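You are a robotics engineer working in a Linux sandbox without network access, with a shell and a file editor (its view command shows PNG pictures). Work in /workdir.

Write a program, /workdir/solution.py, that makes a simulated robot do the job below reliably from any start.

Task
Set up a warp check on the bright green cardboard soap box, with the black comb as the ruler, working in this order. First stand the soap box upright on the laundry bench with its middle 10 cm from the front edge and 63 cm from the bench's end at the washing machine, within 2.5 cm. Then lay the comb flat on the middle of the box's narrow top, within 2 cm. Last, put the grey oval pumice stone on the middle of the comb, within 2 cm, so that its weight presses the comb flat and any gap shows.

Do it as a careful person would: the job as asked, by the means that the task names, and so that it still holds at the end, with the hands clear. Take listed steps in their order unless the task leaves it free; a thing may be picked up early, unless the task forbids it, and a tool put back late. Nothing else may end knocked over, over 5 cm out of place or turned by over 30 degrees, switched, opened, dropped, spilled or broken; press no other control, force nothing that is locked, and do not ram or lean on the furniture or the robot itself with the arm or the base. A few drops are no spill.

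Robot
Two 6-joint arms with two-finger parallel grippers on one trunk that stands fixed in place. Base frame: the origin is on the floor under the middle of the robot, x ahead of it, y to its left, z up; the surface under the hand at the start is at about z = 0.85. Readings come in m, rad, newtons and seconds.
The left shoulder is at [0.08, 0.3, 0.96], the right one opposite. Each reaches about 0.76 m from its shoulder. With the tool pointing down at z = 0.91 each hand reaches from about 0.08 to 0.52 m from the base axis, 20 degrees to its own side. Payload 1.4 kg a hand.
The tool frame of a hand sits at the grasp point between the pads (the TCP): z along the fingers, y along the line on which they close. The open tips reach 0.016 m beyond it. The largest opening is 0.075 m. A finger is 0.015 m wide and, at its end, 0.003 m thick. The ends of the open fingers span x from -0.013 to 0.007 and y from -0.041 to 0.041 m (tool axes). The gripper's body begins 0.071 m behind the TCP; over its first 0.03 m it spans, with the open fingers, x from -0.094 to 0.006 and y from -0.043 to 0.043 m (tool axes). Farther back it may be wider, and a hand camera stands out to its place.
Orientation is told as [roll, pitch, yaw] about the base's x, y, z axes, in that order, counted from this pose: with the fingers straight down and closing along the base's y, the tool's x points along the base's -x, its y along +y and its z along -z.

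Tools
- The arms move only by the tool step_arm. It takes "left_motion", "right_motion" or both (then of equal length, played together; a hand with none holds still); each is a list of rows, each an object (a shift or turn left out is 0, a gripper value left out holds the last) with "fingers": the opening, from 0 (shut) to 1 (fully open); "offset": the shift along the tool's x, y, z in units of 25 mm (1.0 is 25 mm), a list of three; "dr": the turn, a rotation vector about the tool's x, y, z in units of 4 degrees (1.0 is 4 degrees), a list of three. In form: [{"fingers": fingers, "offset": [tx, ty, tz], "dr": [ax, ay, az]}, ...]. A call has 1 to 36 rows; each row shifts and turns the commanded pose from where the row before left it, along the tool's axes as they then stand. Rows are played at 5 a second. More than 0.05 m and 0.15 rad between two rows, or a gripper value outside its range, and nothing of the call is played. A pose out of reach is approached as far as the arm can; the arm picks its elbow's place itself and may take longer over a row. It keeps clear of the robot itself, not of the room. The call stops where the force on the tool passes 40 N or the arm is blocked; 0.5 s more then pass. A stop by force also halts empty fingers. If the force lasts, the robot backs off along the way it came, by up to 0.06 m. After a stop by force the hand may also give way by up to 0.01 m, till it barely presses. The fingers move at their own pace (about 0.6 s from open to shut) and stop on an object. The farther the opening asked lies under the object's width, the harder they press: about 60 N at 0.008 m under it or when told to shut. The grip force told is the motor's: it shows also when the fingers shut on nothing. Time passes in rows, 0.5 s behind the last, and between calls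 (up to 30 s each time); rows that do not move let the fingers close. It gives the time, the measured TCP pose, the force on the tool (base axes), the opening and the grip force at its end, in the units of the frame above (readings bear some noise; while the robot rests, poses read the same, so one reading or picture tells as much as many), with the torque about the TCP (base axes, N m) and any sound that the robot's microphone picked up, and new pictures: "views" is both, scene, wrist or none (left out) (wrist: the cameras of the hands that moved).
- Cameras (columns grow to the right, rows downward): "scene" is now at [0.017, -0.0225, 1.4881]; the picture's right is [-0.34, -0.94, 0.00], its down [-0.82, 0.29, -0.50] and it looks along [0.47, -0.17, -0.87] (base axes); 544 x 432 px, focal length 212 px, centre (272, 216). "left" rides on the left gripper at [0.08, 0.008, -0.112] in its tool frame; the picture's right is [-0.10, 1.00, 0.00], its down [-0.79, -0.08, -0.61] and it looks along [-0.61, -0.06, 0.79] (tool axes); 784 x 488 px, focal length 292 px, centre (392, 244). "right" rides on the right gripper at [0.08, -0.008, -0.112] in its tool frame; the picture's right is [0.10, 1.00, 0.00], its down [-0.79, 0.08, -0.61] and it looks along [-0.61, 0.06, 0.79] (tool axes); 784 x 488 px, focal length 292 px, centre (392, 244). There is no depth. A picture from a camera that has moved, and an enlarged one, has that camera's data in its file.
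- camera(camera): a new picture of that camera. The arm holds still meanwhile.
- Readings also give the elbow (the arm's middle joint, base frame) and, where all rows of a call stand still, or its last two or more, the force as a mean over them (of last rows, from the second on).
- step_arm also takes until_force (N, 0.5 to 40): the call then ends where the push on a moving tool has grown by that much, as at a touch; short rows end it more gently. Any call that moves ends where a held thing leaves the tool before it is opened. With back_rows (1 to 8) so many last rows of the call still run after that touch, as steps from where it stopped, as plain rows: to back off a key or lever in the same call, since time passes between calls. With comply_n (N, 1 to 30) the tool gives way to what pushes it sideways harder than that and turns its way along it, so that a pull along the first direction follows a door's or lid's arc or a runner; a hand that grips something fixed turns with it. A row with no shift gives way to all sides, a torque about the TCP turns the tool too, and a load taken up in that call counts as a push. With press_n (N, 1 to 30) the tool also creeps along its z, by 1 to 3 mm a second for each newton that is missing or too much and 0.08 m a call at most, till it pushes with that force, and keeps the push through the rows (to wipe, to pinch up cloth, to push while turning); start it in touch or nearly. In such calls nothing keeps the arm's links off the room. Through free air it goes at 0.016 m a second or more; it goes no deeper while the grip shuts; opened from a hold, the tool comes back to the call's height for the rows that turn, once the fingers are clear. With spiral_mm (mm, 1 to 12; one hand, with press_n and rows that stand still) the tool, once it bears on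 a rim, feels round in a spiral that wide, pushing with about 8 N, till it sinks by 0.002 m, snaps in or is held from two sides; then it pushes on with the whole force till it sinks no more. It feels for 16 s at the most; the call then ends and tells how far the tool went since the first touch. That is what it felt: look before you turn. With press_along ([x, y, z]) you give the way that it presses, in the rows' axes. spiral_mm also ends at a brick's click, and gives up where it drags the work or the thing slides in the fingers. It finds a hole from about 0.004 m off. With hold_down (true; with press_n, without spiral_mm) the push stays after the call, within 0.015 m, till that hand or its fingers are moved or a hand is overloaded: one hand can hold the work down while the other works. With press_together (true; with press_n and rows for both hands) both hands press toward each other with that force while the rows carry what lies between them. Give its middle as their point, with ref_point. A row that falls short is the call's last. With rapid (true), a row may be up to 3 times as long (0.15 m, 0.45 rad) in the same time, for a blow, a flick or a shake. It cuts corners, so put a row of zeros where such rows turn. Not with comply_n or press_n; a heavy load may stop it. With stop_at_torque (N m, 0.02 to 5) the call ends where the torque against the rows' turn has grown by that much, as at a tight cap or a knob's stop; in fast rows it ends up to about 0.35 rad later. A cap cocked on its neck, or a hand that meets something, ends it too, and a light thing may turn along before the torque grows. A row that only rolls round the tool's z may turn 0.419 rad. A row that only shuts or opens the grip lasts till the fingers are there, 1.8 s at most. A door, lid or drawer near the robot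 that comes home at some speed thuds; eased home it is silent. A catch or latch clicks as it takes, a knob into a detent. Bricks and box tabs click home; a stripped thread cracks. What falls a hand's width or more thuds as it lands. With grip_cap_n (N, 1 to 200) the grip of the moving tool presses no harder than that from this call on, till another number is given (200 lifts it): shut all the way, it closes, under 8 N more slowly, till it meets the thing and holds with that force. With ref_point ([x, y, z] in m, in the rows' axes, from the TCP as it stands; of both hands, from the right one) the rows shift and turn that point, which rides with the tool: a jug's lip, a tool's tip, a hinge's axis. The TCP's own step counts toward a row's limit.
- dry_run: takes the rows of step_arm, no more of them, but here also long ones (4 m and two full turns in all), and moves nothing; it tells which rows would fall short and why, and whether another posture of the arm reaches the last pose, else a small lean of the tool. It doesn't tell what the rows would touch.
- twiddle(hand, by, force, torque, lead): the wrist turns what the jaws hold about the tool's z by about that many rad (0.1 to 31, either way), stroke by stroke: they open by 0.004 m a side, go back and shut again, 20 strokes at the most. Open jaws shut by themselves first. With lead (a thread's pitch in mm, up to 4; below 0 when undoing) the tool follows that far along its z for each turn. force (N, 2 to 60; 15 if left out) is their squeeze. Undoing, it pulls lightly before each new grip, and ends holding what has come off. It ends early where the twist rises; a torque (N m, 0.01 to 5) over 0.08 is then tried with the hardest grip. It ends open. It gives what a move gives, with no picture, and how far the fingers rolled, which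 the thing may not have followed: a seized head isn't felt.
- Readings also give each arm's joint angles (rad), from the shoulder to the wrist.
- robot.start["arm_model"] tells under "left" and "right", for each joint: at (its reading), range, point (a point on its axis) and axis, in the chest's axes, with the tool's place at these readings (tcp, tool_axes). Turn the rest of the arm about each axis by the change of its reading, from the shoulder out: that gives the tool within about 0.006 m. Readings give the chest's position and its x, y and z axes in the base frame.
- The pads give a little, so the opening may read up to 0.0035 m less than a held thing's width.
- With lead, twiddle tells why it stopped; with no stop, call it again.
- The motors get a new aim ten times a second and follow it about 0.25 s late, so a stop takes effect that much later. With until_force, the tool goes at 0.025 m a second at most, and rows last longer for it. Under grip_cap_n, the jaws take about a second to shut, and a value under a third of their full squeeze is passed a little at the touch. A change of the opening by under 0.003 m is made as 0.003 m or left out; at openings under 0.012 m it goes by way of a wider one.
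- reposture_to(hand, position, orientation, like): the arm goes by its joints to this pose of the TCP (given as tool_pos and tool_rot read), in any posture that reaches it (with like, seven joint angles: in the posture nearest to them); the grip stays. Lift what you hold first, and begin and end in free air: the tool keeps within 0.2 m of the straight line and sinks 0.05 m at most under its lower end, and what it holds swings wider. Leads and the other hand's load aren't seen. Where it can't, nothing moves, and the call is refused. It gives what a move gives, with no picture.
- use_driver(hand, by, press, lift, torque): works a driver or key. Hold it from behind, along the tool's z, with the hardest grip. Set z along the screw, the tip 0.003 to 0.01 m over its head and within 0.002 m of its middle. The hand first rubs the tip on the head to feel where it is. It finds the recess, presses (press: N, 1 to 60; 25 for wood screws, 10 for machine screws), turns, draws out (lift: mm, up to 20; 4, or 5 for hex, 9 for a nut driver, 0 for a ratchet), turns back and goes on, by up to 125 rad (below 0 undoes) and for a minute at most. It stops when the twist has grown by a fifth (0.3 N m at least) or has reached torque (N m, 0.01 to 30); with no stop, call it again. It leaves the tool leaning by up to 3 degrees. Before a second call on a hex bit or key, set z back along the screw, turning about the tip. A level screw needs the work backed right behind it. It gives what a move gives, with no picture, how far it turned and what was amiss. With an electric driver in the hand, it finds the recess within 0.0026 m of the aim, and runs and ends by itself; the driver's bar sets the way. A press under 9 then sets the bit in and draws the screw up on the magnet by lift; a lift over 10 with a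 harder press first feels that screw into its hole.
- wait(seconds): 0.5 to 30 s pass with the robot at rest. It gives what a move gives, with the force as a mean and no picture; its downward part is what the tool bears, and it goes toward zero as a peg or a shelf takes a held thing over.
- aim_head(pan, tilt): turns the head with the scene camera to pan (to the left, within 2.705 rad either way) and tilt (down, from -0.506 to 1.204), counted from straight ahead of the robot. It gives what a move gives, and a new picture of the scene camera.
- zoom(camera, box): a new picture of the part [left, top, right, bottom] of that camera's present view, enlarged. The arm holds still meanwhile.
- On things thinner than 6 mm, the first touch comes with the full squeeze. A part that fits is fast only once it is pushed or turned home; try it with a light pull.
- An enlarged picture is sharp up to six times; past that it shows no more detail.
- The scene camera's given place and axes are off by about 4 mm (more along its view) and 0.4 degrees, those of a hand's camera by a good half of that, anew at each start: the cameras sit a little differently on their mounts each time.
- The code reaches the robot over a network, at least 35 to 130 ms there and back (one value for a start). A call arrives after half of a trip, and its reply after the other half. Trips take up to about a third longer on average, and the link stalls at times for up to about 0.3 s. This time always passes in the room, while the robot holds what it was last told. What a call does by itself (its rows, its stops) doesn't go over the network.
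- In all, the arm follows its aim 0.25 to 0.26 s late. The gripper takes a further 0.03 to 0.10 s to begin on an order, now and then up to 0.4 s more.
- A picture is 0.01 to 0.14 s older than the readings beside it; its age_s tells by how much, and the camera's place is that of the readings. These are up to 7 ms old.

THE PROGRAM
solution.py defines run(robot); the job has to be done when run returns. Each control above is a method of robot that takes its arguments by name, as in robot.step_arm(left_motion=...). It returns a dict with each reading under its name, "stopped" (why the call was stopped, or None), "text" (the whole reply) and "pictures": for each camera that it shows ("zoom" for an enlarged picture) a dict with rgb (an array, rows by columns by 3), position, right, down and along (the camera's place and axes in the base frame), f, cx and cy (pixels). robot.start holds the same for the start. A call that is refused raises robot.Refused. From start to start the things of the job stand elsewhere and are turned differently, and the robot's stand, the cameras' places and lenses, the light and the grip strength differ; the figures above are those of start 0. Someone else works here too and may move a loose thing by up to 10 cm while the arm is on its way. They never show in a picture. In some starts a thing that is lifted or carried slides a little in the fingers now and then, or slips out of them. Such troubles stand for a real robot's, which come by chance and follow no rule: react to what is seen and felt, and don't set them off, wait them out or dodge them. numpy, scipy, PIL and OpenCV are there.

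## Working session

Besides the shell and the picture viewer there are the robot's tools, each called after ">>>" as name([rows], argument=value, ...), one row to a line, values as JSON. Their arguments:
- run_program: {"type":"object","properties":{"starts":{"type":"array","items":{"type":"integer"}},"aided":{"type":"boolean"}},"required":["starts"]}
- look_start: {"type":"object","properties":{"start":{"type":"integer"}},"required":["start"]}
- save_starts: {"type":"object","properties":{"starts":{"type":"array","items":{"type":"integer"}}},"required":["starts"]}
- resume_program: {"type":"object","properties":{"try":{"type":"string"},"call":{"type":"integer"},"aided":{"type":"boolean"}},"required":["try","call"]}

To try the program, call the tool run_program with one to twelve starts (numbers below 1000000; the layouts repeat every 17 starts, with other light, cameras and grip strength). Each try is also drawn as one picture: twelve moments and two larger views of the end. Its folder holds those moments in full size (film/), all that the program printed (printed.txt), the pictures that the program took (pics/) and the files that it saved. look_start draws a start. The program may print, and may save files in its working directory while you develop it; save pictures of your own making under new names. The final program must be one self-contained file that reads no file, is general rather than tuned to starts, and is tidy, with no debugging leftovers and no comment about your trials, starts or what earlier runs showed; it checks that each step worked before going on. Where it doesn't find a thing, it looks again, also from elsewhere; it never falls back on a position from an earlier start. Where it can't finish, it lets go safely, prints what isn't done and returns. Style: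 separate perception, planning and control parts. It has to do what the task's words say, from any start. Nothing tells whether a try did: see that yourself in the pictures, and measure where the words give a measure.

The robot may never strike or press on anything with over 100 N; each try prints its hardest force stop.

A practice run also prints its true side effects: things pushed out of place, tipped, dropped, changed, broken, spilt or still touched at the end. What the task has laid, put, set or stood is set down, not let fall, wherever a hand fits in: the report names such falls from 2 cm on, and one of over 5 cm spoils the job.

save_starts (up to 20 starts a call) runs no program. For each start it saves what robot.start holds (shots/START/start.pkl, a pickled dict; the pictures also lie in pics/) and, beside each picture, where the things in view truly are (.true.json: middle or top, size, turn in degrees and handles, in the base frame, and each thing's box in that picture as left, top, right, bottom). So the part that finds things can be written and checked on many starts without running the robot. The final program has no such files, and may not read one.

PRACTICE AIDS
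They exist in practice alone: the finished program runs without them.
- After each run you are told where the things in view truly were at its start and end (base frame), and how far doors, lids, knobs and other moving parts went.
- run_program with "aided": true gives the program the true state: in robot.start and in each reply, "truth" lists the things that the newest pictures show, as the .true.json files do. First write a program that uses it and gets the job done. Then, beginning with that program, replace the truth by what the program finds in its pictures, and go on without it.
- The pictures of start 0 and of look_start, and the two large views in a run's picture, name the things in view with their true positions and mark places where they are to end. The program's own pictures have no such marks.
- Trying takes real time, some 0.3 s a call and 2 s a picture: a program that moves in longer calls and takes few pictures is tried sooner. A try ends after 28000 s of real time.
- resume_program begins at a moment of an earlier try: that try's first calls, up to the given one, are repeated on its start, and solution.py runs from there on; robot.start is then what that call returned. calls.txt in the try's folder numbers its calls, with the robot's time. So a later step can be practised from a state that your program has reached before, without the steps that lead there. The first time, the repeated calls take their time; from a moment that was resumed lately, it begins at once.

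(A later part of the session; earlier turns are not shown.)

View /workdir/v/s0.png

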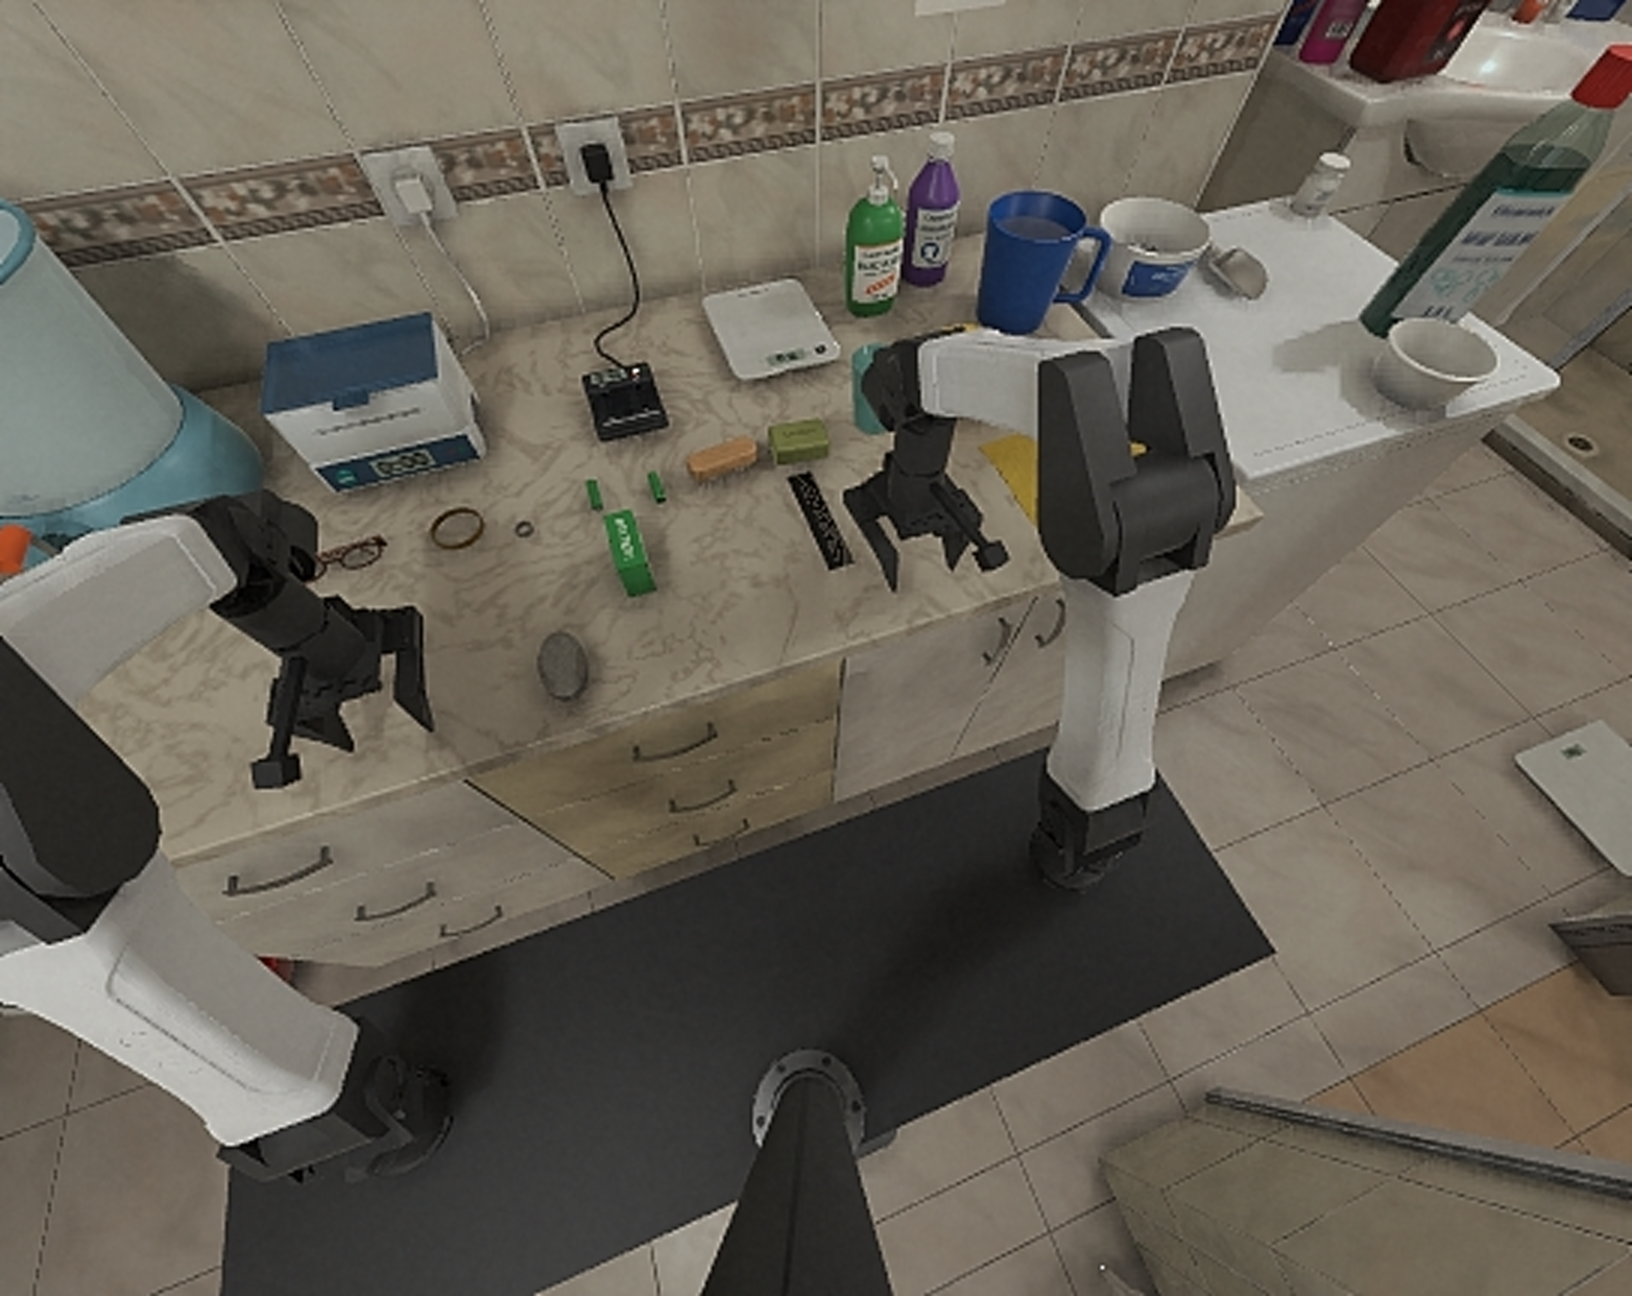

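View /workdir/v/m0.png

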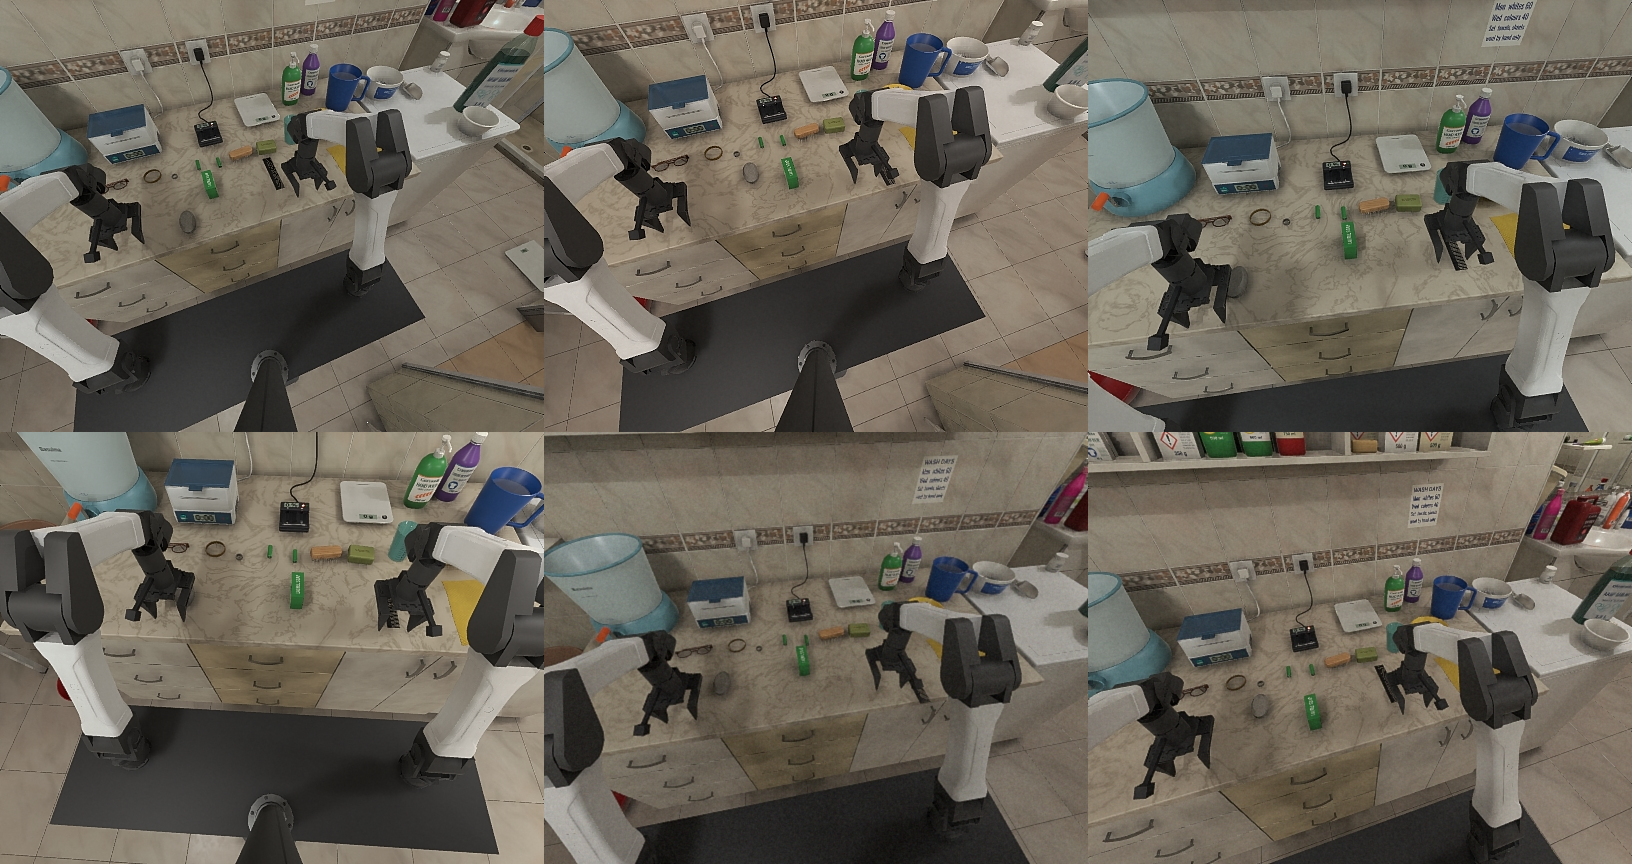

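```bash
cd /workdir
cat > solution.py <<'E'
import pickle, time
import numpy as np
from scipy.spatial.transform import Rotation as Rot
R0=np.diag([-1.,1,-1])
LOG=[]
def rot(rpy): return Rot.from_euler('xyz',rpy).as_matrix()@R0
def run(robot):
    cmd={h:[np.array(robot.start[h+'_tool_pos']),rot(robot.start[h+'_tool_rot'])] for h in('left','right')}
    def log(tag,r):
        LOG.append((tag,r,{h:[c.copy() for c in cmd[h]] for h in cmd}))
        if 'left_tool_pos' in r:
            print(tag,'t',r.get('t'),r['stopped'])
            for h in cmd:
                print('   ',h,'cmd',cmd[h][0].round(4),'err',((np.array(r[h+'_tool_pos'])-cmd[h][0])*1000).round(1),np.degrees(Rot.from_matrix(rot(r[h+'_tool_rot'])@cmd[h][1].T).as_rotvec()).round(1),'F',r[h+'_wrist_force'],r[h+'_joint angles'])
        else: print(tag,r['text'])
        return r
    def rows(h,p,R,n,f=None):
        p0,Ra=cmd[h]; p=np.array(p)
        w=Rot.from_matrix(Ra.T@R).as_rotvec()/n
        out=[];Rc=Ra
        for i in range(n):
            row={'offset':(Rc.T@(p-p0)/n/0.025).tolist(),'dr':(np.degrees(w)/4).tolist()}
            if f is not None: row['fingers']=f
            out.append(row); Rc=Rc@Rot.from_rotvec(w).as_matrix()
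        cmd[h]=[p,R]
        return out
    def mv(tag,n,views=None,f=None,**k):
        a={h+'_motion':rows(h,v[0],rot(v[1]),n,f) for h,v in k.items()}
        if views: a['views']=views
        return log(tag,robot.step_arm(**a))
    log('start',robot.start)
    Z=[0,0,0]
    r=mv('up',5,'wrist',left=(cmd['left'][0]+[0,0,.1],Z),right=(cmd['right'][0]+[0,0,.1],Z))
    print(r['text']); print(r.keys())
    log('still',robot.step_arm(left_motion=[{}]*2,right_motion=[{}]*2))
    log('still',robot.step_arm(left_motion=[{}]*2,right_motion=[{}]*2))
    mv('back',8,left=([.2,.3,.95],Z),right=([.2,-.3,.95],Z))
    r=log('head',robot.aim_head(pan=0,tilt=0.92))
    print(r['text'])
    r=log('zoomL',robot.zoom(camera='scene',box=[100,140,290,290]))
    print({k:(v if k!='rgb' else v.shape) for k,v in r['pictures']['zoom'].items()})
    log('zoomR',robot.zoom(camera='scene',box=[254,140,444,290]))
    r=log('zoomW',robot.zoom(camera='scene',box=[100,160,444,270]))
    print({k:(v if k!='rgb' else v.shape) for k,v in r['pictures']['zoom'].items()})
    r=log('zoomS',robot.zoom(camera='scene',box=[227,170,317,260]))
    print({k:(v if k!='rgb' else v.shape) for k,v in r['pictures']['zoom'].items()})
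    log('head2',robot.aim_head(pan=-0.9,tilt=0.62))
    log('zoomE',robot.zoom(camera='scene',box=[182,140,372,290]))
    log('head3',robot.aim_head(pan=0,tilt=0.92))
    mv('over',8,'both',left=([.42,.2,.96],[0,-.2,0]),right=([.48,-.22,.94],[0,-.2,0]))
    mv('over2',8,'both',left=([.42,.15,.92],[0,-.2,0]),right=([.53,-.22,.90],[0,-.35,0]))
    mv('over3',5,left=([.35,.3,.98],[0,-.2,0]),right=([.5,-.22,.98],[0,-.35,0]))
    mv('over4',8,'both',right=([.52,0.015,.96],[0,-.6,0]))
    r=robot.dry_run(right_motion=[{'offset':[0,0,4]}]); print(r)
    pickle.dump(LOG,open('log.pkl','wb'))
E
```

```text
(no output)
```

>>> run_program(starts=[0], aided=true)

```text
start 0: the program ran to its end; ended at 20 s after 17 calls; force stops 0; side effects: none; picture: runs/002_start0/film.png
truly, at the start (base frame, m): soap box middle [0.544, 0.018, 0.879], turned 0.0 degrees; laundry bench top [0.72, -0.005, 0.85], turned -90.0 degrees; comb middle [0.541, -0.223, 0.852], turned 0.0 degrees; pumice stone middle [0.428, 0.121, 0.864], turned 0.0 degrees; olive soap bar middle [0.67, -0.24, 0.865], turned -96.0 degrees; reading glasses middle [0.675, 0.37, 0.858], turned -86.0 degrees; bangle middle [0.68, 0.22, 0.854], turned -90.0 degrees; dosing cup middle [0.69, -0.36, 0.899], turned -90.0 degrees; cleaning cloth middle [0.487, -0.592, 0.851], its own corners [[0.371, -0.483, 0.851], [0.377, -0.701, 0.851], [0.597, -0.696, 0.851], [0.591, -0.478, 0.851]], 100% lying open; stain brush middle [0.665, -0.13, 0.867], turned -82.0 degrees; top peg drawer middle [0.571, 0.52, 0.656], slid to 0.0 (shut 0.0, open 0.43); rechargeable battery middle [0.66, -0.036, 0.857], turned -90.0 degrees; rechargeable battery middle [0.675, 0.044, 0.857], turned -90.0 degrees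; capsule bowl middle [0.71, -0.52, 0.876], turned -90.0 degrees; top mending drawer middle [0.571, 0.04, 0.656], slid to 0.0 (shut 0.0, open 0.43); hand washer crank middle [0.685, 0.6, 0.967], turned to 0.0 degrees (shut 0.0, open 360.0)
truly, at the end (base frame, m): soap box middle [0.544, 0.018, 0.879], turned 0.0 degrees; laundry bench top [0.72, -0.005, 0.85], turned -90.0 degrees; comb middle [0.541, -0.223, 0.852], turned 0.0 degrees; pumice stone middle [0.428, 0.121, 0.864], turned 0.0 degrees; rechargeable battery middle [0.66, -0.036, 0.857], turned -90.0 degrees; rechargeable battery middle [0.675, 0.044, 0.857], turned -90.0 degrees; finger ring middle [0.65, 0.14, 0.854], turned -90.0 degrees; stain brush middle [0.665, -0.13, 0.867], turned -82.0 degrees; bangle middle [0.68, 0.22, 0.854], turned -90.0 degrees; olive soap bar middle [0.67, -0.24, 0.865], turned -96.0 degrees; top mending drawer middle [0.571, 0.04, 0.656], slid to 0.0 (shut 0.0, open 0.43); battery charger middle [0.83, -0.03, 0.866], turned -90.0 degrees; reading glasses middle [0.675, 0.37, 0.858], turned -86.0 degrees; right arm of the reading glasses middle [0.681, 0.371, 0.865], turned to -0.0 degrees (shut 0.0, open 92.0); left arm of the reading glasses middle [0.681, 0.37, 0.859], turned to -0.0 degrees (shut 0.0, open 92.0); dosing cup middle [0.69, -0.36, 0.899], turned -90.0 degrees
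truly, parts that move: top peg drawer slides from 0 (shut) to 430 (open) mm: 0 at the start, 0 to 0 on the way, 0 at the end; top mending drawer slides from 0 (shut) to 430 (open) mm: 0 at the start, 0 to 0 on the way, 0 at the end; hand washer crank turns from 0 (shut) to 360 (open) degrees: 0 at the start, 0 to 0 on the way, 0 at the end; right arm of the reading glasses turns from 0 (shut) to 92 (open) degrees: -0 at the start, -0 to -0 on the way, -0 at the end; left arm of the reading glasses turns from 0 (shut) to 92 (open) degrees: -0 at the start, -0 to -0 on the way, -0 at the end; dosing scale tare button slides from 0 (shut) to 2 (open) mm: -0 at the start, -0 to -0 on the way, -0 at the end
he last pose from here; it does with the tool turned by [0.209, 0.0, 0.14] rad about the base axes)", 'truth': [{'name': 'soap box', 'centre': [0.544, 0.018, 0.879], 'size': [0.085, 0.034, 0.058], 'yaw': 0.0, 'tilt': 0, 'foot_top_z': [0.85, 0.908]}, {'name': 'laundry bench', 'top': [0.72, -0.005, 0.85], 'size': [1.5, 0.7], 'yaw': -90.0}, {'name': 'comb', 'centre': [0.541, -0.223, 0.852], 'size': [0.166, 0.034, 0.004], 'yaw': 0.0, 'tilt': 0, 'foot_top_z': [0.85, 0.854]}, {'name': 'pumice stone', 'centre': [0.428, 0.121, 0.864], 'size': [0.086, 0.052, 0.028], 'yaw': 0.0, 'tilt': 0, 'foot_top_z': [0.85, 0.878]}, {'name': 'rechargeable battery', 'centre': [0.66, -0.036, 0.857], 'size': [0.014, 0.014, 0.05], 'yaw': -90.0, 'tilt': 90, 'foot_top_z': [0.847, 0.867]}, {'name': 'rechargeable battery', 'centre': [0.675, 0.044, 0.857], 'size': [0.014, 0.014, 0.05], 'yaw': -90.0, 'tilt': 90, 'foot_top_z': [0.847, 0.867]}, {'name': 'finger ring', 'centre': [0.65, 0.14, 0.854], 'size': [0.022, 0.022, 0.008], 'yaw': -90.0, 'tilt': 0, 'foot_top_z': [0.85, 0.858]}, {'name': 'stain brush',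 'centre': [0.665, -0.13, 0.867], 'size': [0.095, 0.036, 0.034], 'yaw': -82.0, 'tilt': 0, 'foot_top_z': [0.85, 0.884]}, {'name': 'bangle', 'centre': [0.68, 0.22, 0.854], 'size': [0.064, 0.064, 0.008], 'yaw': -90.0, 'tilt': 0, 'foot_top_z': [0.85, 0.858]}, {'name': 'olive soap bar', 'centre': [0.67, -0.24, 0.865], 'size': [0.078, 0.054, 0.03], 'yaw': -96.0, 'tilt': 0, 'foot_top_z': [0.85, 0.88]}, {'name': 'top mending drawer', 'centre': [0.571, 0.04, 0.656], 'handles': [[0.358, 0.04, 0.698]], 'moves': 'slides', 'axis': [-1.0, 0.0, 0.0], 'now': 0.0, 'shut_open': [0.0, 0.43]}, {'name': 'battery charger', 'centre': [0.83, -0.03, 0.866], 'size': [0.1, 0.12, 0.032], 'yaw': -90.0, 'tilt': 0, 'foot_top_z': [0.85, 0.882]}, {'name': 'reading glasses', 'centre': [0.675, 0.37, 0.858], 'size': [0.128, 0.04, 0.016], 'yaw': -86.0, 'tilt': 0, 'foot_top_z': [0.85, 0.866]}, {'name': 'right arm of the reading glasses', 'centre': [0.681, 0.371, 0.865], 'moves': 'turns', 'axis': [1.0, 0.07, 0.0], 'pivot': [0.687, 0.311, 0.865], 'now': -0.0, 'shut_open': [0.0, 92.0]}, {'name': 'left arm of the reading glasses', 'centre': [0.681, 0.37, 0.859], 'moves': 'turns', 'axis': [-1.0, -0.07, 0.0], 'pivot': [0.679, 0.43, 0.859], 'now': -0.0, 'shut_open': [0.0, 92.0]}, {'name': 'dosing cup', 'centre': [0.69, -0.36, 0.899], 'size': [0.074, 0.07, 0.098], 'yaw': -90.0, 'tilt': 0, 'foot_top_z': [0.85, 0.948]}], 'pictures': {}}
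```

>>> look_start(start=12)

```text
t: 0.0
left_tool_pos: [0.3979, 0.3008, 0.8855]
left_tool_rot: [-0.009, -0.004, 0.0]
left_wrist_force: [-0.2, 0.3, 0.8]
left_moment: [0.02, 0.01, 0.01]
left_grip_width: 0.0751
left_finger_force: 0.0
left_joint angles: [-0.005, 0.466, 0.0, 1.627, 1.045, 1.562, -0.005]
left_elbow: [0.199, 0.301, 1.196]
right_tool_pos: [0.3967, -0.2986, 0.8845]
right_tool_rot: [0.007, 0.0, 0.004]
right_wrist_force: [-0.6, 0.0, 0.0]
right_moment: [0.01, -0.02, 0.03]
right_grip_width: 0.0751
right_finger_force: 0.2
right_joint angles: [0.0, 0.466, 0.0, 1.628, 1.045, 1.564, -0.003]
right_elbow: [0.1992, -0.2997, 1.196]
chest position: [-0.0001, -0.0, 0.9601]
chest axes: [[1.0, 0.0, 0.0], [0.0, 1.0, 0.0], [0.0, 0.0, 1.0]]
head pan, tilt: [-0.323, 0.827]
pictures: runs/003_start12/pics/000_scene.png, runs/003_start12/pics/000_right.png, runs/003_start12/pics/000_left.png
```

```bash
cd /workdir && ls runs/002_start0 runs/002_start0/pics && cut -c1-420 runs/002_start0/printed.txt | grep -v '^left_\|^right_\|^chest' ; cat runs/002_start0/calls.txt | cut -c1-150
```

```text
runs/002_start0:
calls.txt
film
film.png
log.pkl
pics
printed.txt
solution.py

runs/002_start0/pics:
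000_left.json
000_left.png
000_right.json
000_right.png
000_scene.json
000_scene.png
001_left.json
001_left.png
001_right.json
001_right.png
006_scene.json
006_scene.png
007_zoom.json
007_zoom.png
008_zoom.json
008_zoom.png
009_zoom.json
009_zoom.png
010_zoom.json
010_zoom.png
011_scene.json
011_scene.png
012_zoom.json
012_zoom.png
013_scene.json
013_scene.png
014_left.json
014_left.png
014_right.json
014_right.png
014_scene.json
014_scene.png
015_left.json
015_left.png
015_right.json
015_right.png
015_scene.json
015_scene.png
017_right.json
017_right.png
017_scene.json
017_scene.png
start t 0.0 None
    left cmd [0.398  0.298  0.8857] err [0. 0. 0.] [0. 0. 0.] F [0.2, -0.8, -0.4] [0.007, 0.464, 0.0, 1.627, 1.045, 1.571, -0.003]
    right cmd [ 0.3976 -0.3001  0.8842] err [0. 0. 0.] [0. 0. 0.] F [-0.4, 0.0, -0.3] [0.003, 0.468, 0.0, 1.628, 1.044, 1.58, -0.005]
up t 1.6 None
    left cmd [0.398  0.298  0.9857] err [-1.1 -0.1 -1.9] [ 0.   0.5 -0.2] F [-6.2, 0.0, -4.0] [0.007, 0.438, 0.0, 1.276, 1.438, 1.571, 0.002]
    right cmd [ 0.3976 -0.3001  0.9842] err [ 0.   0.  -5.5] [-0.5  0.8  0.4] F [-2.8, 0.8, -3.2] [0.003, 0.445, 0.0, 1.286, 1.424, 1.58, -0.003]
t: 1.6
left joints allow a turn about the tool's z of: [2.094, -2.094]
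right joints allow a turn about the tool's z of: [2.094, -2.094]
head pan, tilt: [-0.344, 1.052]
dict_keys(['stopped', 'text', 't', 'left_tool_pos', 'left_tool_rot', 'left_wrist_force', 'left_moment', 'left_grip_width', 'left_finger_force', 'left_joint angles', 'left_elbow', 'right_tool_pos', 'right_tool_rot', 'right_wrist_force', 'right_moment', 'right_grip_width', 'right_finger_force', 'right_joint angles', 'right_elbow', "left joints allow a turn about the tool's z of", "right joints allow a turn about the to
still t 2.7 None
    left cmd [0.398  0.298  0.9857] err [-1.3 -0.2 -1.7] [ 0.   0.5 -0.2] F [-2.2, 1.0, -2.8] [0.007, 0.436, 0.0, 1.276, 1.438, 1.571, 0.002]
    right cmd [ 0.3976 -0.3001  0.9842] err [ 0.1 -0.3 -5.4] [-0.4  0.8  0.4] F [0.1, -0.1, -0.9] [0.003, 0.443, 0.0, 1.286, 1.424, 1.578, -0.003]
still t 3.7 None
    left cmd [0.398  0.298  0.9857] err [-1.3 -0.2 -1.6] [ 0.   0.5 -0.2] F [-1.7, 0.6, -2.1] [0.007, 0.436, 0.0, 1.274, 1.438, 1.571, 0.002]
    right cmd [ 0.3976 -0.3001  0.9842] err [ 0.1 -0.3 -5.4] [-0.4  0.7  0.4] F [0.9, 0.7, -1.1] [0.003, 0.443, 0.0, 1.286, 1.424, 1.578, -0.003]
back t 5.9 None
    left cmd [0.2  0.3  0.95] err [2.6 1.5 1.7] [ 0.  -0.1  0. ] F [2.1, -0.1, 1.7] [-0.007, -0.33, 0.0, 2.211, 1.258, 1.571, -0.007]
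    right cmd [ 0.2  -0.3   0.95] err [ 3.3 -2.   1.5] [-0.4 -0.2  0.1] F [4.3, 1.1, 1.2] [-0.003, -0.328, 0.0, 2.211, 1.255, 1.578, -0.005]
head t 7.2 None
    left cmd [0.2  0.3  0.95] err [2.4 1.5 1.6] [ 0.  -0.1  0. ] F [2.1, -1.3, 1.1] [-0.007, -0.33, 0.0, 2.211, 1.258, 1.571, -0.007]
    right cmd [ 0.2  -0.3   0.95] err [ 3.2 -1.8  1.3] [-0.4 -0.1  0.1] F [1.7, -0.5, 1.4] [-0.002, -0.328, 0.0, 2.211, 1.255, 1.578, -0.005]
t: 7.2
head pan, tilt: [-0.002, 0.92]
zoomL 2.86 times; it has an f, cx and cy of its own
{'position': array([ 2.9200e-02, -1.0000e-04,  1.4976e+00]), 'right': array([-0.0016, -1.    ,  0.    ]), 'down': array([-0.7952,  0.0012, -0.6063]), 'along': array([ 0.6063, -0.0009, -0.7952]), 'f': 606.1, 'cx': 492.5, 'cy': 218.9, 'age_s': 0.023, 'rgb': (432, 544, 3)}
zoomR 2.86 times; it has an f, cx and cy of its own
zoomW 1.58 times; it has an f, cx and cy of its own
{'position': array([ 2.9200e-02, -1.0000e-04,  1.4976e+00]), 'right': array([-0.0015, -1.    ,  0.    ]), 'down': array([-0.7952,  0.0012, -0.6063]), 'along': array([ 0.6063, -0.0009, -0.7952]), 'f': 334.8, 'cx': 272.0, 'cy': 217.6, 'age_s': 0.043, 'rgb': (432, 544, 3)}
zoomS 4.80 times; it has an f, cx and cy of its own
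{'position': array([ 2.9200e-02, -1.0000e-04,  1.4976e+00]), 'right': array([-0.0015, -1.    ,  0.    ]), 'down': array([-0.7952,  0.0012, -0.6063]), 'along': array([ 0.6063, -0.0009, -0.7952]), 'f': 1016.1, 'cx': 272.0, 'cy': 220.8, 'age_s': 0.02, 'rgb': (432, 544, 3)}
head2 t 9.4 None
    left cmd [0.2  0.3  0.95] err [2.4 1.5 1.6] [ 0.  -0.1  0. ] F [2.7, -0.1, 0.9] [-0.007, -0.332, 0.0, 2.211, 1.258, 1.571, -0.007]
    right cmd [ 0.2  -0.3   0.95] err [ 3.1 -1.8  1.3] [-0.4 -0.1  0.1] F [2.4, -0.7, 2.3] [-0.002, -0.328, 0.0, 2.211, 1.255, 1.578, -0.005]
zoomE 2.86 times; it has an f, cx and cy of its own
head3 t 11.2 None
    left cmd [0.2  0.3  0.95] err [2.3 1.5 1.5] [ 0.  -0.1  0. ] F [3.1, -0.6, 1.0] [-0.007, -0.332, 0.0, 2.211, 1.258, 1.571, -0.007]
    right cmd [ 0.2  -0.3   0.95] err [ 3.1 -1.8  1.2] [-0.4 -0.1  0.1] F [1.8, 0.4, 0.4] [-0.002, -0.328, 0.0, 2.211, 1.255, 1.578, -0.005]
over t 13.6 None
    left cmd [0.42 0.2  0.96] err [-1.7  0.3  0.1] [-0.4 -0.1 -0.1] F [0.6, 0.9, 0.6] [0.262, 0.365, 0.0, 1.456, 1.124, 1.616, 0.257]
    right cmd [ 0.48 -0.22  0.94] err [-0.7 -1.3  1.9] [ 0.3 -0.2  0.5] F [-5.6, -1.4, -2.1] [0.18, 0.599, 0.0, 1.18, 1.162, 1.6, 0.169]
over2 t 15.9 None
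    left cmd [0.42 0.15 0.92] err [-0.3  0.7  4.9] [-0.6 -0.5  0. ] F [-0.5, 0.8, 1.2] [0.382, 0.438, 0.0, 1.492, 1.014, 1.639, 0.377]
    right cmd [ 0.53 -0.22  0.9 ] err [-1.4  1.8  3.1] [ 0.5  0.2 -0.1] F [-3.8, -1.1, 0.2] [0.176, 0.672, 0.0, 1.227, 0.899, 1.623, 0.169]
over3 t 17.5 None
    left cmd [0.35 0.3  0.98] err [ 3.4 -0.9 -1.2] [ 0.4 -0.2  0.5] F [5.3, -1.0, 1.5] [0.005, 0.059, 0.0, 1.754, 1.124, 1.58, 0.012]
    right cmd [ 0.5  -0.22  0.98] err [-0.7  0.9 -9.1] [0.2 1.3 0.4] F [-2.9, -1.6, -4.1] [0.185, 0.562, 0.0, 1.133, 1.122, 1.627, 0.171]
over4 t 19.7 None
    left cmd [0.35 0.3  0.98] err [ 3.3 -0.7 -1.3] [ 0.4 -0.2  0.5] F [4.2, -1.1, 1.3] [0.005, 0.059, 0.0, 1.754, 1.124, 1.58, 0.012]
    right cmd [0.52  0.015 0.96 ] err [ 0.3 -0.9  4.2] [ 0.6 -0.1  0.3] F [-9.7, -8.8, -4.3] [0.66, 0.935, 0.0, 0.576, 1.126, 1.916, 0.567]
{'stopped': None, 'text': "right hand would fall short: row 1 (row 1: the arm can't take that pose from this posture; short by 0.01 m and 0.0 rad; no clear posture reaches the last pose from here; it does with the tool turned by [0.209, 0.0, 0.14] rad about the base axes)", 'right hand would fall short': "row 1 (row 1: the arm can't take that pose from this posture; short by 0.01 m and 0.0 rad; no clear posture reach
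1 1.6 s step_arm
2 2.7 s step_arm
3 3.7 s step_arm
4 5.9 s step_arm
5 7.2 s aim_head
6 7.3 s zoom
7 7.4 s zoom
8 7.5 s zoom
9 7.7 s zoom
10 9.4 s aim_head
11 9.5 s zoom
12 11.2 s aim_head
13 13.6 s step_arm
14 15.9 s step_arm
15 17.5 s step_arm
16 19.7 s step_arm
17 19.9 s dry_run
```

View /workdir/runs/003_start12/pics/000_right.png

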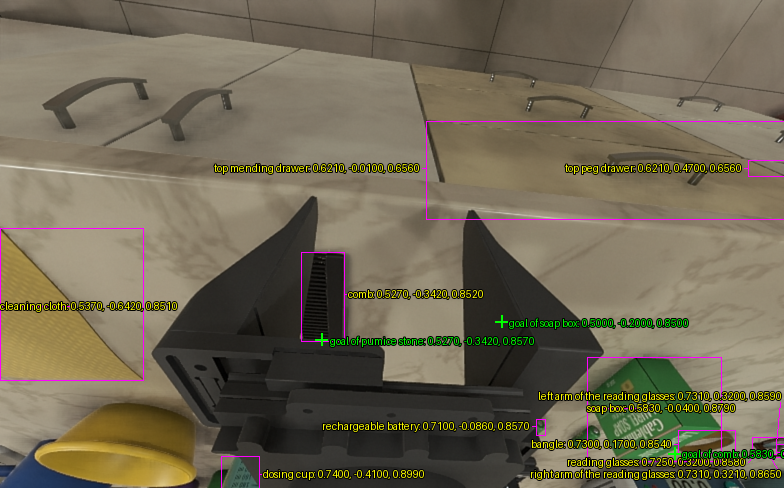

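```bash
cd /workdir && cat > mont.py <<'E'
import sys,cv2,numpy as np
def mont(out,cols,files,h=None):
    ims=[cv2.imread(f) if isinstance(f,str) else f for f in files]
    if h: ims=[cv2.resize(i,(int(i.shape[1]*h/i.shape[0]),h),interpolation=cv2.INTER_AREA) for i in ims]
    H=max(i.shape[0] for i in ims);W=max(i.shape[1] for i in ims)
    rows=(len(ims)+cols-1)//cols
    a=np.zeros((rows*H,cols*W,3),np.uint8)
    for k,i in enumerate(ims):
        if i.ndim==2: i=np.dstack([i]*3)
        a[k//cols*H:k//cols*H+i.shape[0],k%cols*W:k%cols*W+i.shape[1]]=i
    cv2.imwrite(out,a)
if __name__=='__main__': mont(sys.argv[1],int(sys.argv[2]),sys.argv[3:])
E
P=runs/002_start0/pics; python3 mont.py v/a.png 3 $P/006_scene.png $P/007_zoom.png $P/008_zoom.png $P/010_zoom.png $P/011_scene.png $P/012_zoom.png;  python3 mont.py v/b.png 2 $P/014_left.png $P/014_right.png $P/015_right.png $P/017_right.png
```

```text
(no output)
```

View /workdir/v/a.png

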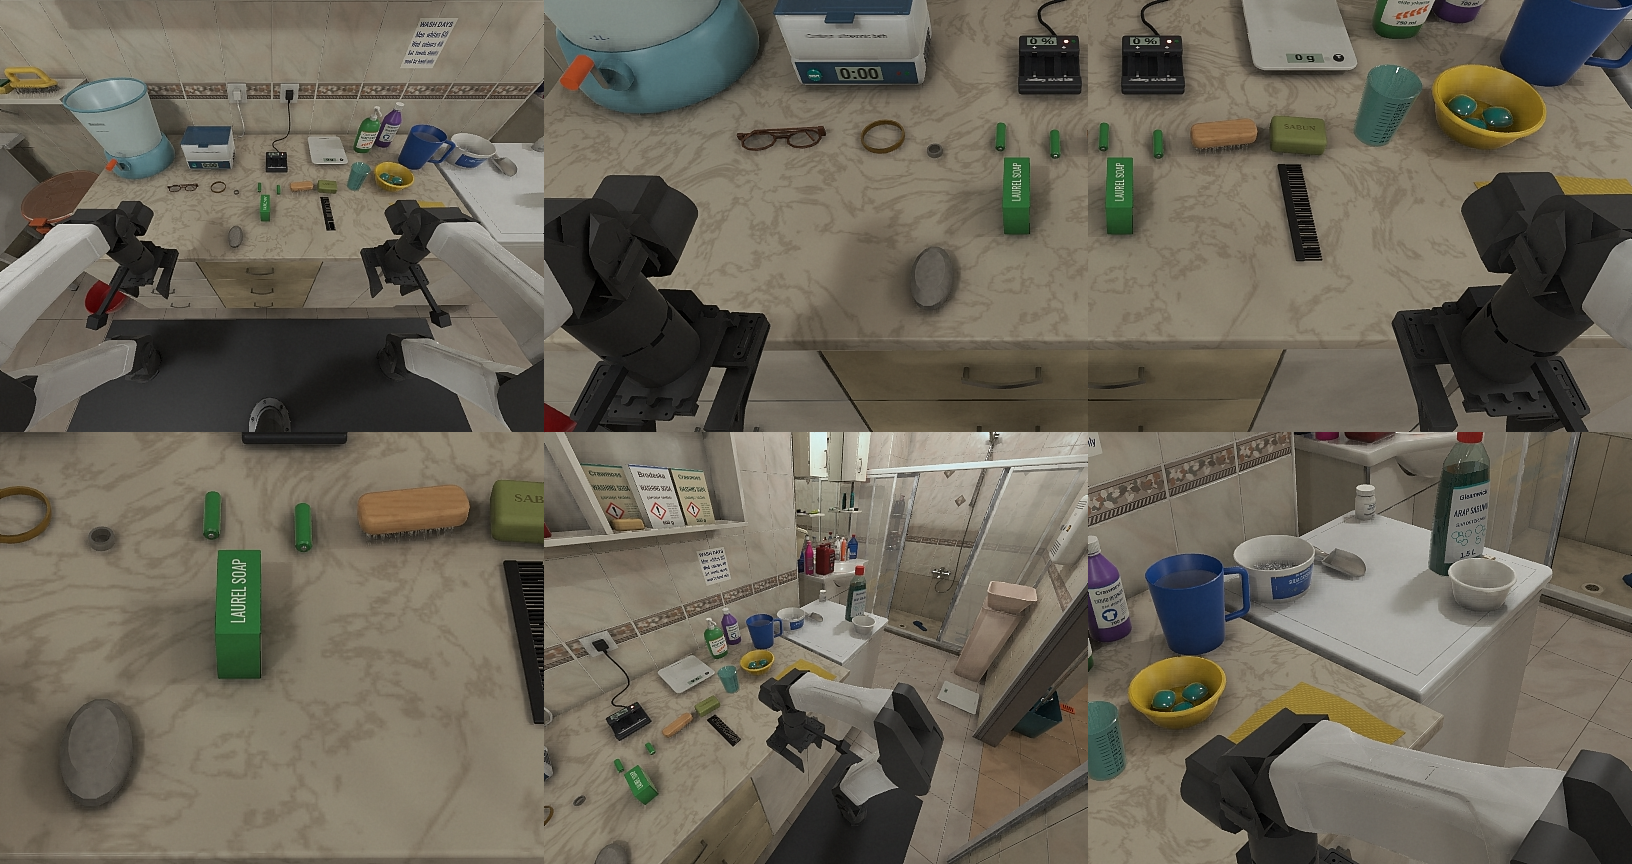

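View /workdir/v/b.png

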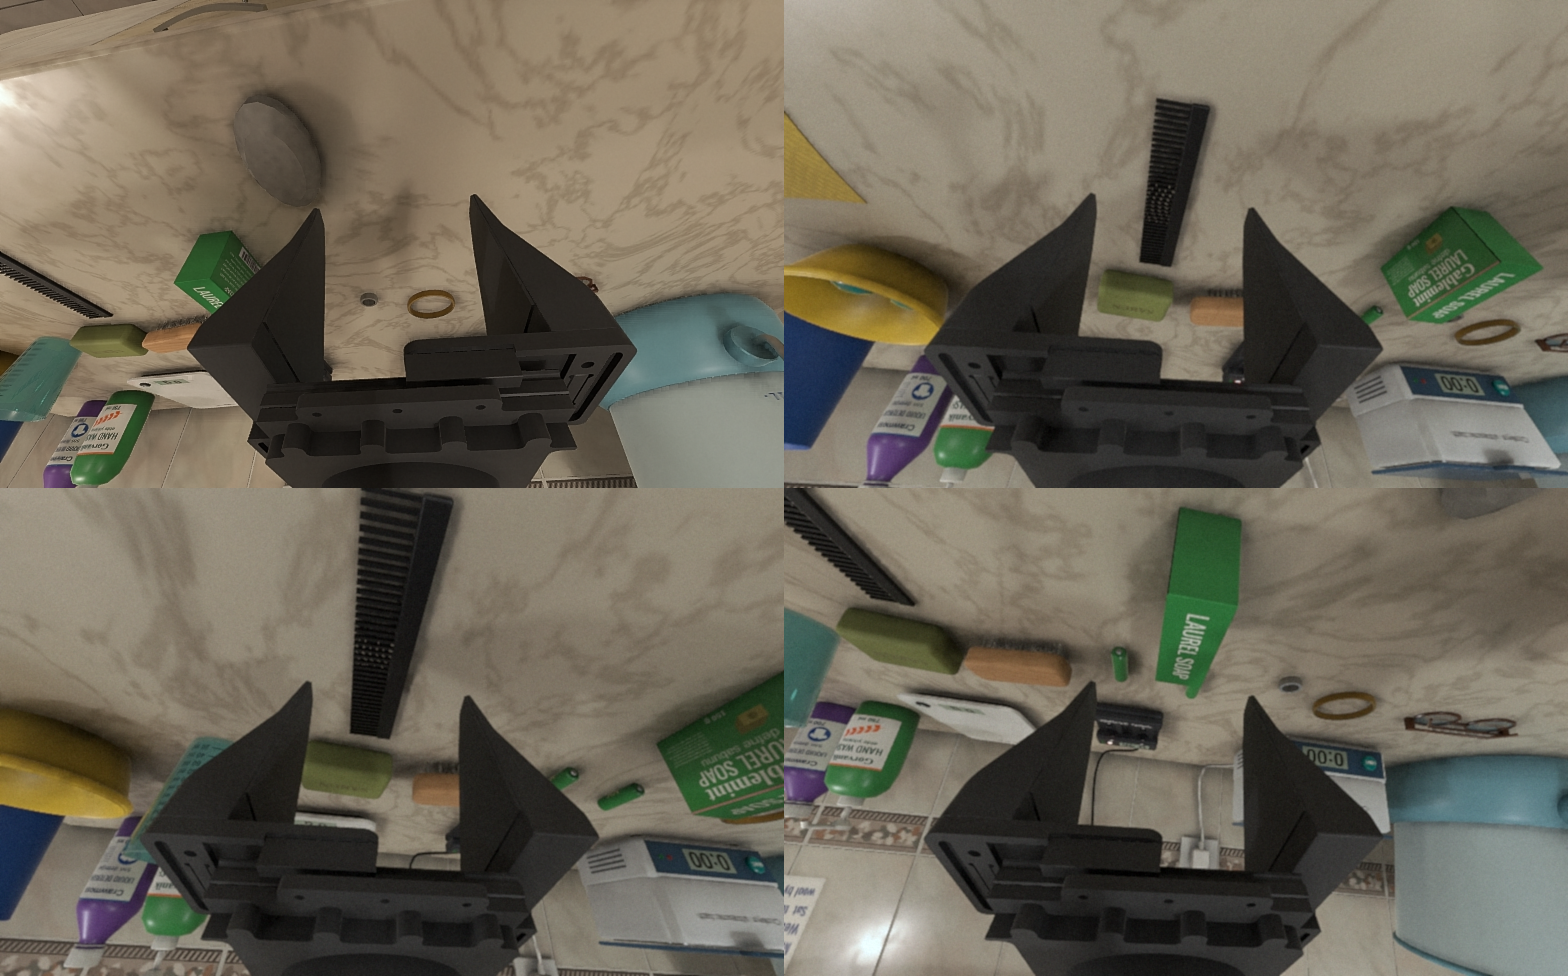

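```bash
cd /workdir
cat > reg1.py <<'E'
import pickle,numpy as np,cv2,time
from scipy.spatial.transform import Rotation as Rot
from scipy.optimize import least_squares
from mont import mont
L={t:r for t,r,c in pickle.load(open('runs/002_start0/log.pkl','rb'))}
class V:
    def __init__(s,p):
        s.rgb=p['rgb'];s.p=np.array(p['position']);R=np.array([p['right'],p['down'],p['along']]).T
        u,_,vt=np.linalg.svd(R);s.R=u@vt;s.f=p['f'];s.c=np.array([p['cx'],p['cy']])-0.5
    def proj(s,P):
        q=(P-s.p)@s.R
        return s.c+s.f*q[...,:2]/np.maximum(q[...,2:],1e-6)
def ortho(v,x0,x1,y0,y1,res=.001,z=.85,img=None):
    X,Y=np.meshgrid(np.arange(x1,x0,-res),np.arange(y1,y0,-res),indexing='ij')
    P=np.dstack([X,Y,X*0+z]);uv=v.proj(P).astype(np.float32)
    return cv2.remap(v.rgb if img is None else img,uv[...,0],uv[...,1],cv2.INTER_LINEAR),P
if __name__=='__main__':
    B=(.3,.75,-.5,.1)
    ims=[ortho(V(L[a]['pictures'][b]),*B)[0][...,::-1] for a,b in[('zoomR','zoom'),('over','right'),('over2','right'),('over4','right')]]
    mont('v/a.png',2,ims)
    e=ortho(V(L['zoomE']['pictures']['zoom']),.3,.8,-1,-.6)[0][...,::-1].copy()
    cv2.line(e,(380-200,0),(380-200,30),(0,0,255));cv2.line(e,(100,450),(130,450),(0,0,255))
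    mont('v/a.png',3,ims+[e])
E
python3 reg1.py
```

```text
(no output)
```

View /workdir/v/a.png

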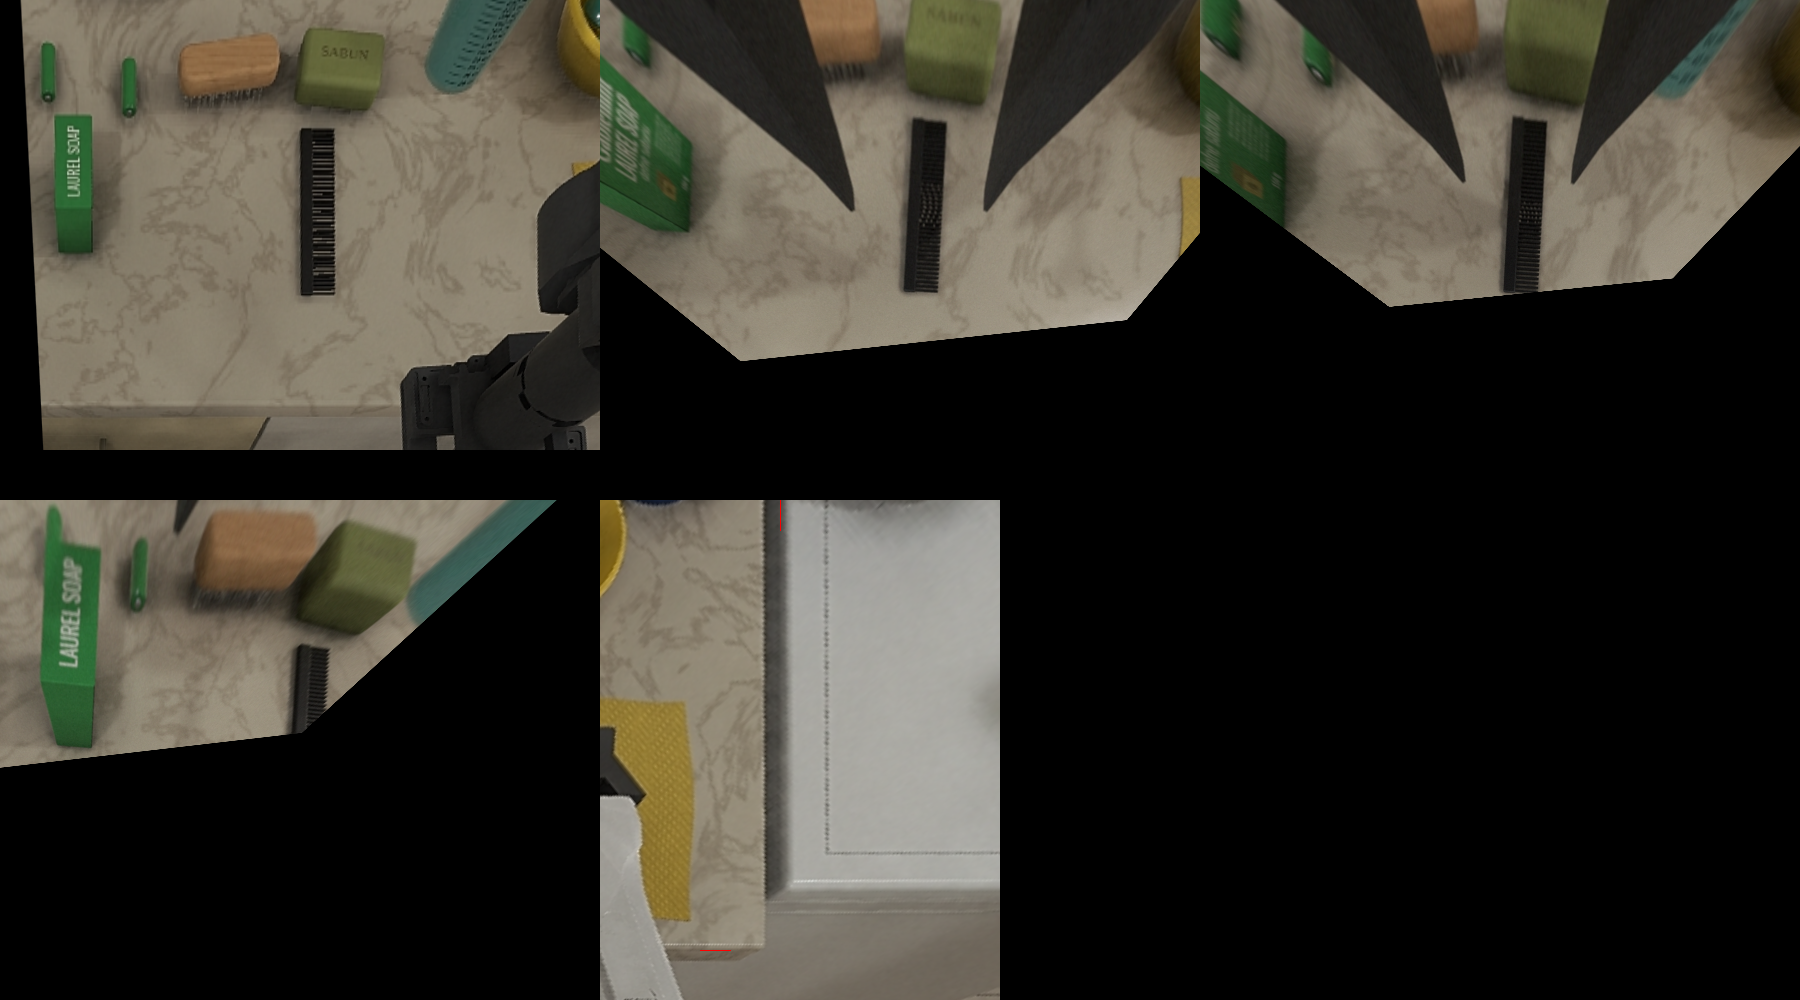

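```bash
cd /workdir
python3 - <<'E'
s=open('solution.py').read()
i=s.index("    r=mv('up'")
s=s[:i]+'''    mv('up',5,'wrist',left=(cmd['left'][0]+[0,0,.08],Z),right=(cmd['right'][0]+[0,0,.08],Z))
    for f in (0.45,0.0):
        log(f'f{f}',robot.step_arm(left_motion=[{'fingers':f}]*3,right_motion=[{'fingers':f}]*3,views='wrist'))
    mv('park',14,f=1.0,left=([.08,.5,.96],[0,0,1.45]),right=([.08,-.5,.96],[0,0,-1.45]))
    def zoom(tag,pic,x0,x1,y0,y1):
        P=np.array([[x,y,.85] for x in(x0,x1) for y in (y0,y1)])-pic['position']
        z=P@pic['along'];u=pic['cx']+pic['f']*(P@pic['right'])/z;v=pic['cy']+pic['f']*(P@pic['down'])/z
        b=[max(0,u.min()),max(0,v.min()),min(544,u.max()),min(432,v.max())]
        log(tag,robot.zoom(camera='scene',box=[int(x) for x in b]))
    p=log('A',robot.aim_head(pan=-0.9,tilt=0.7))['pictures']['scene']
    zoom('Aend',p,.25,.75,-.95,-.55); zoom('Amid',p,.3,.7,-.35,.05)
    p=log('B',robot.aim_head(pan=0.45,tilt=1.2))['pictures']['scene']
    zoom('Bmid',p,.3,.7,-.3,.1)
    p=log('C',robot.aim_head(pan=0.1,tilt=0.45))['pictures']['scene']
    zoom('Cmid',p,.3,.7,-.35,.05)
    p=log('E',robot.aim_head(pan=-0.9,tilt=1.2))['pictures']['scene']
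    zoom('Emid',p,.3,.7,-.35,.05)
    p=log('D',robot.aim_head(pan=0,tilt=0.92))['pictures']['scene']
    zoom('Dr',p,.26,.72,-.62,-.2);zoom('Dm',p,.26,.72,-.25,.17);zoom('Dl',p,.26,.72,.14,.56)
    pickle.dump(LOG,open('log.pkl','wb'))
'''
open('solution.py','w').write(s)
E
cp solution.py probe2.py
```

```text
(no output)
```

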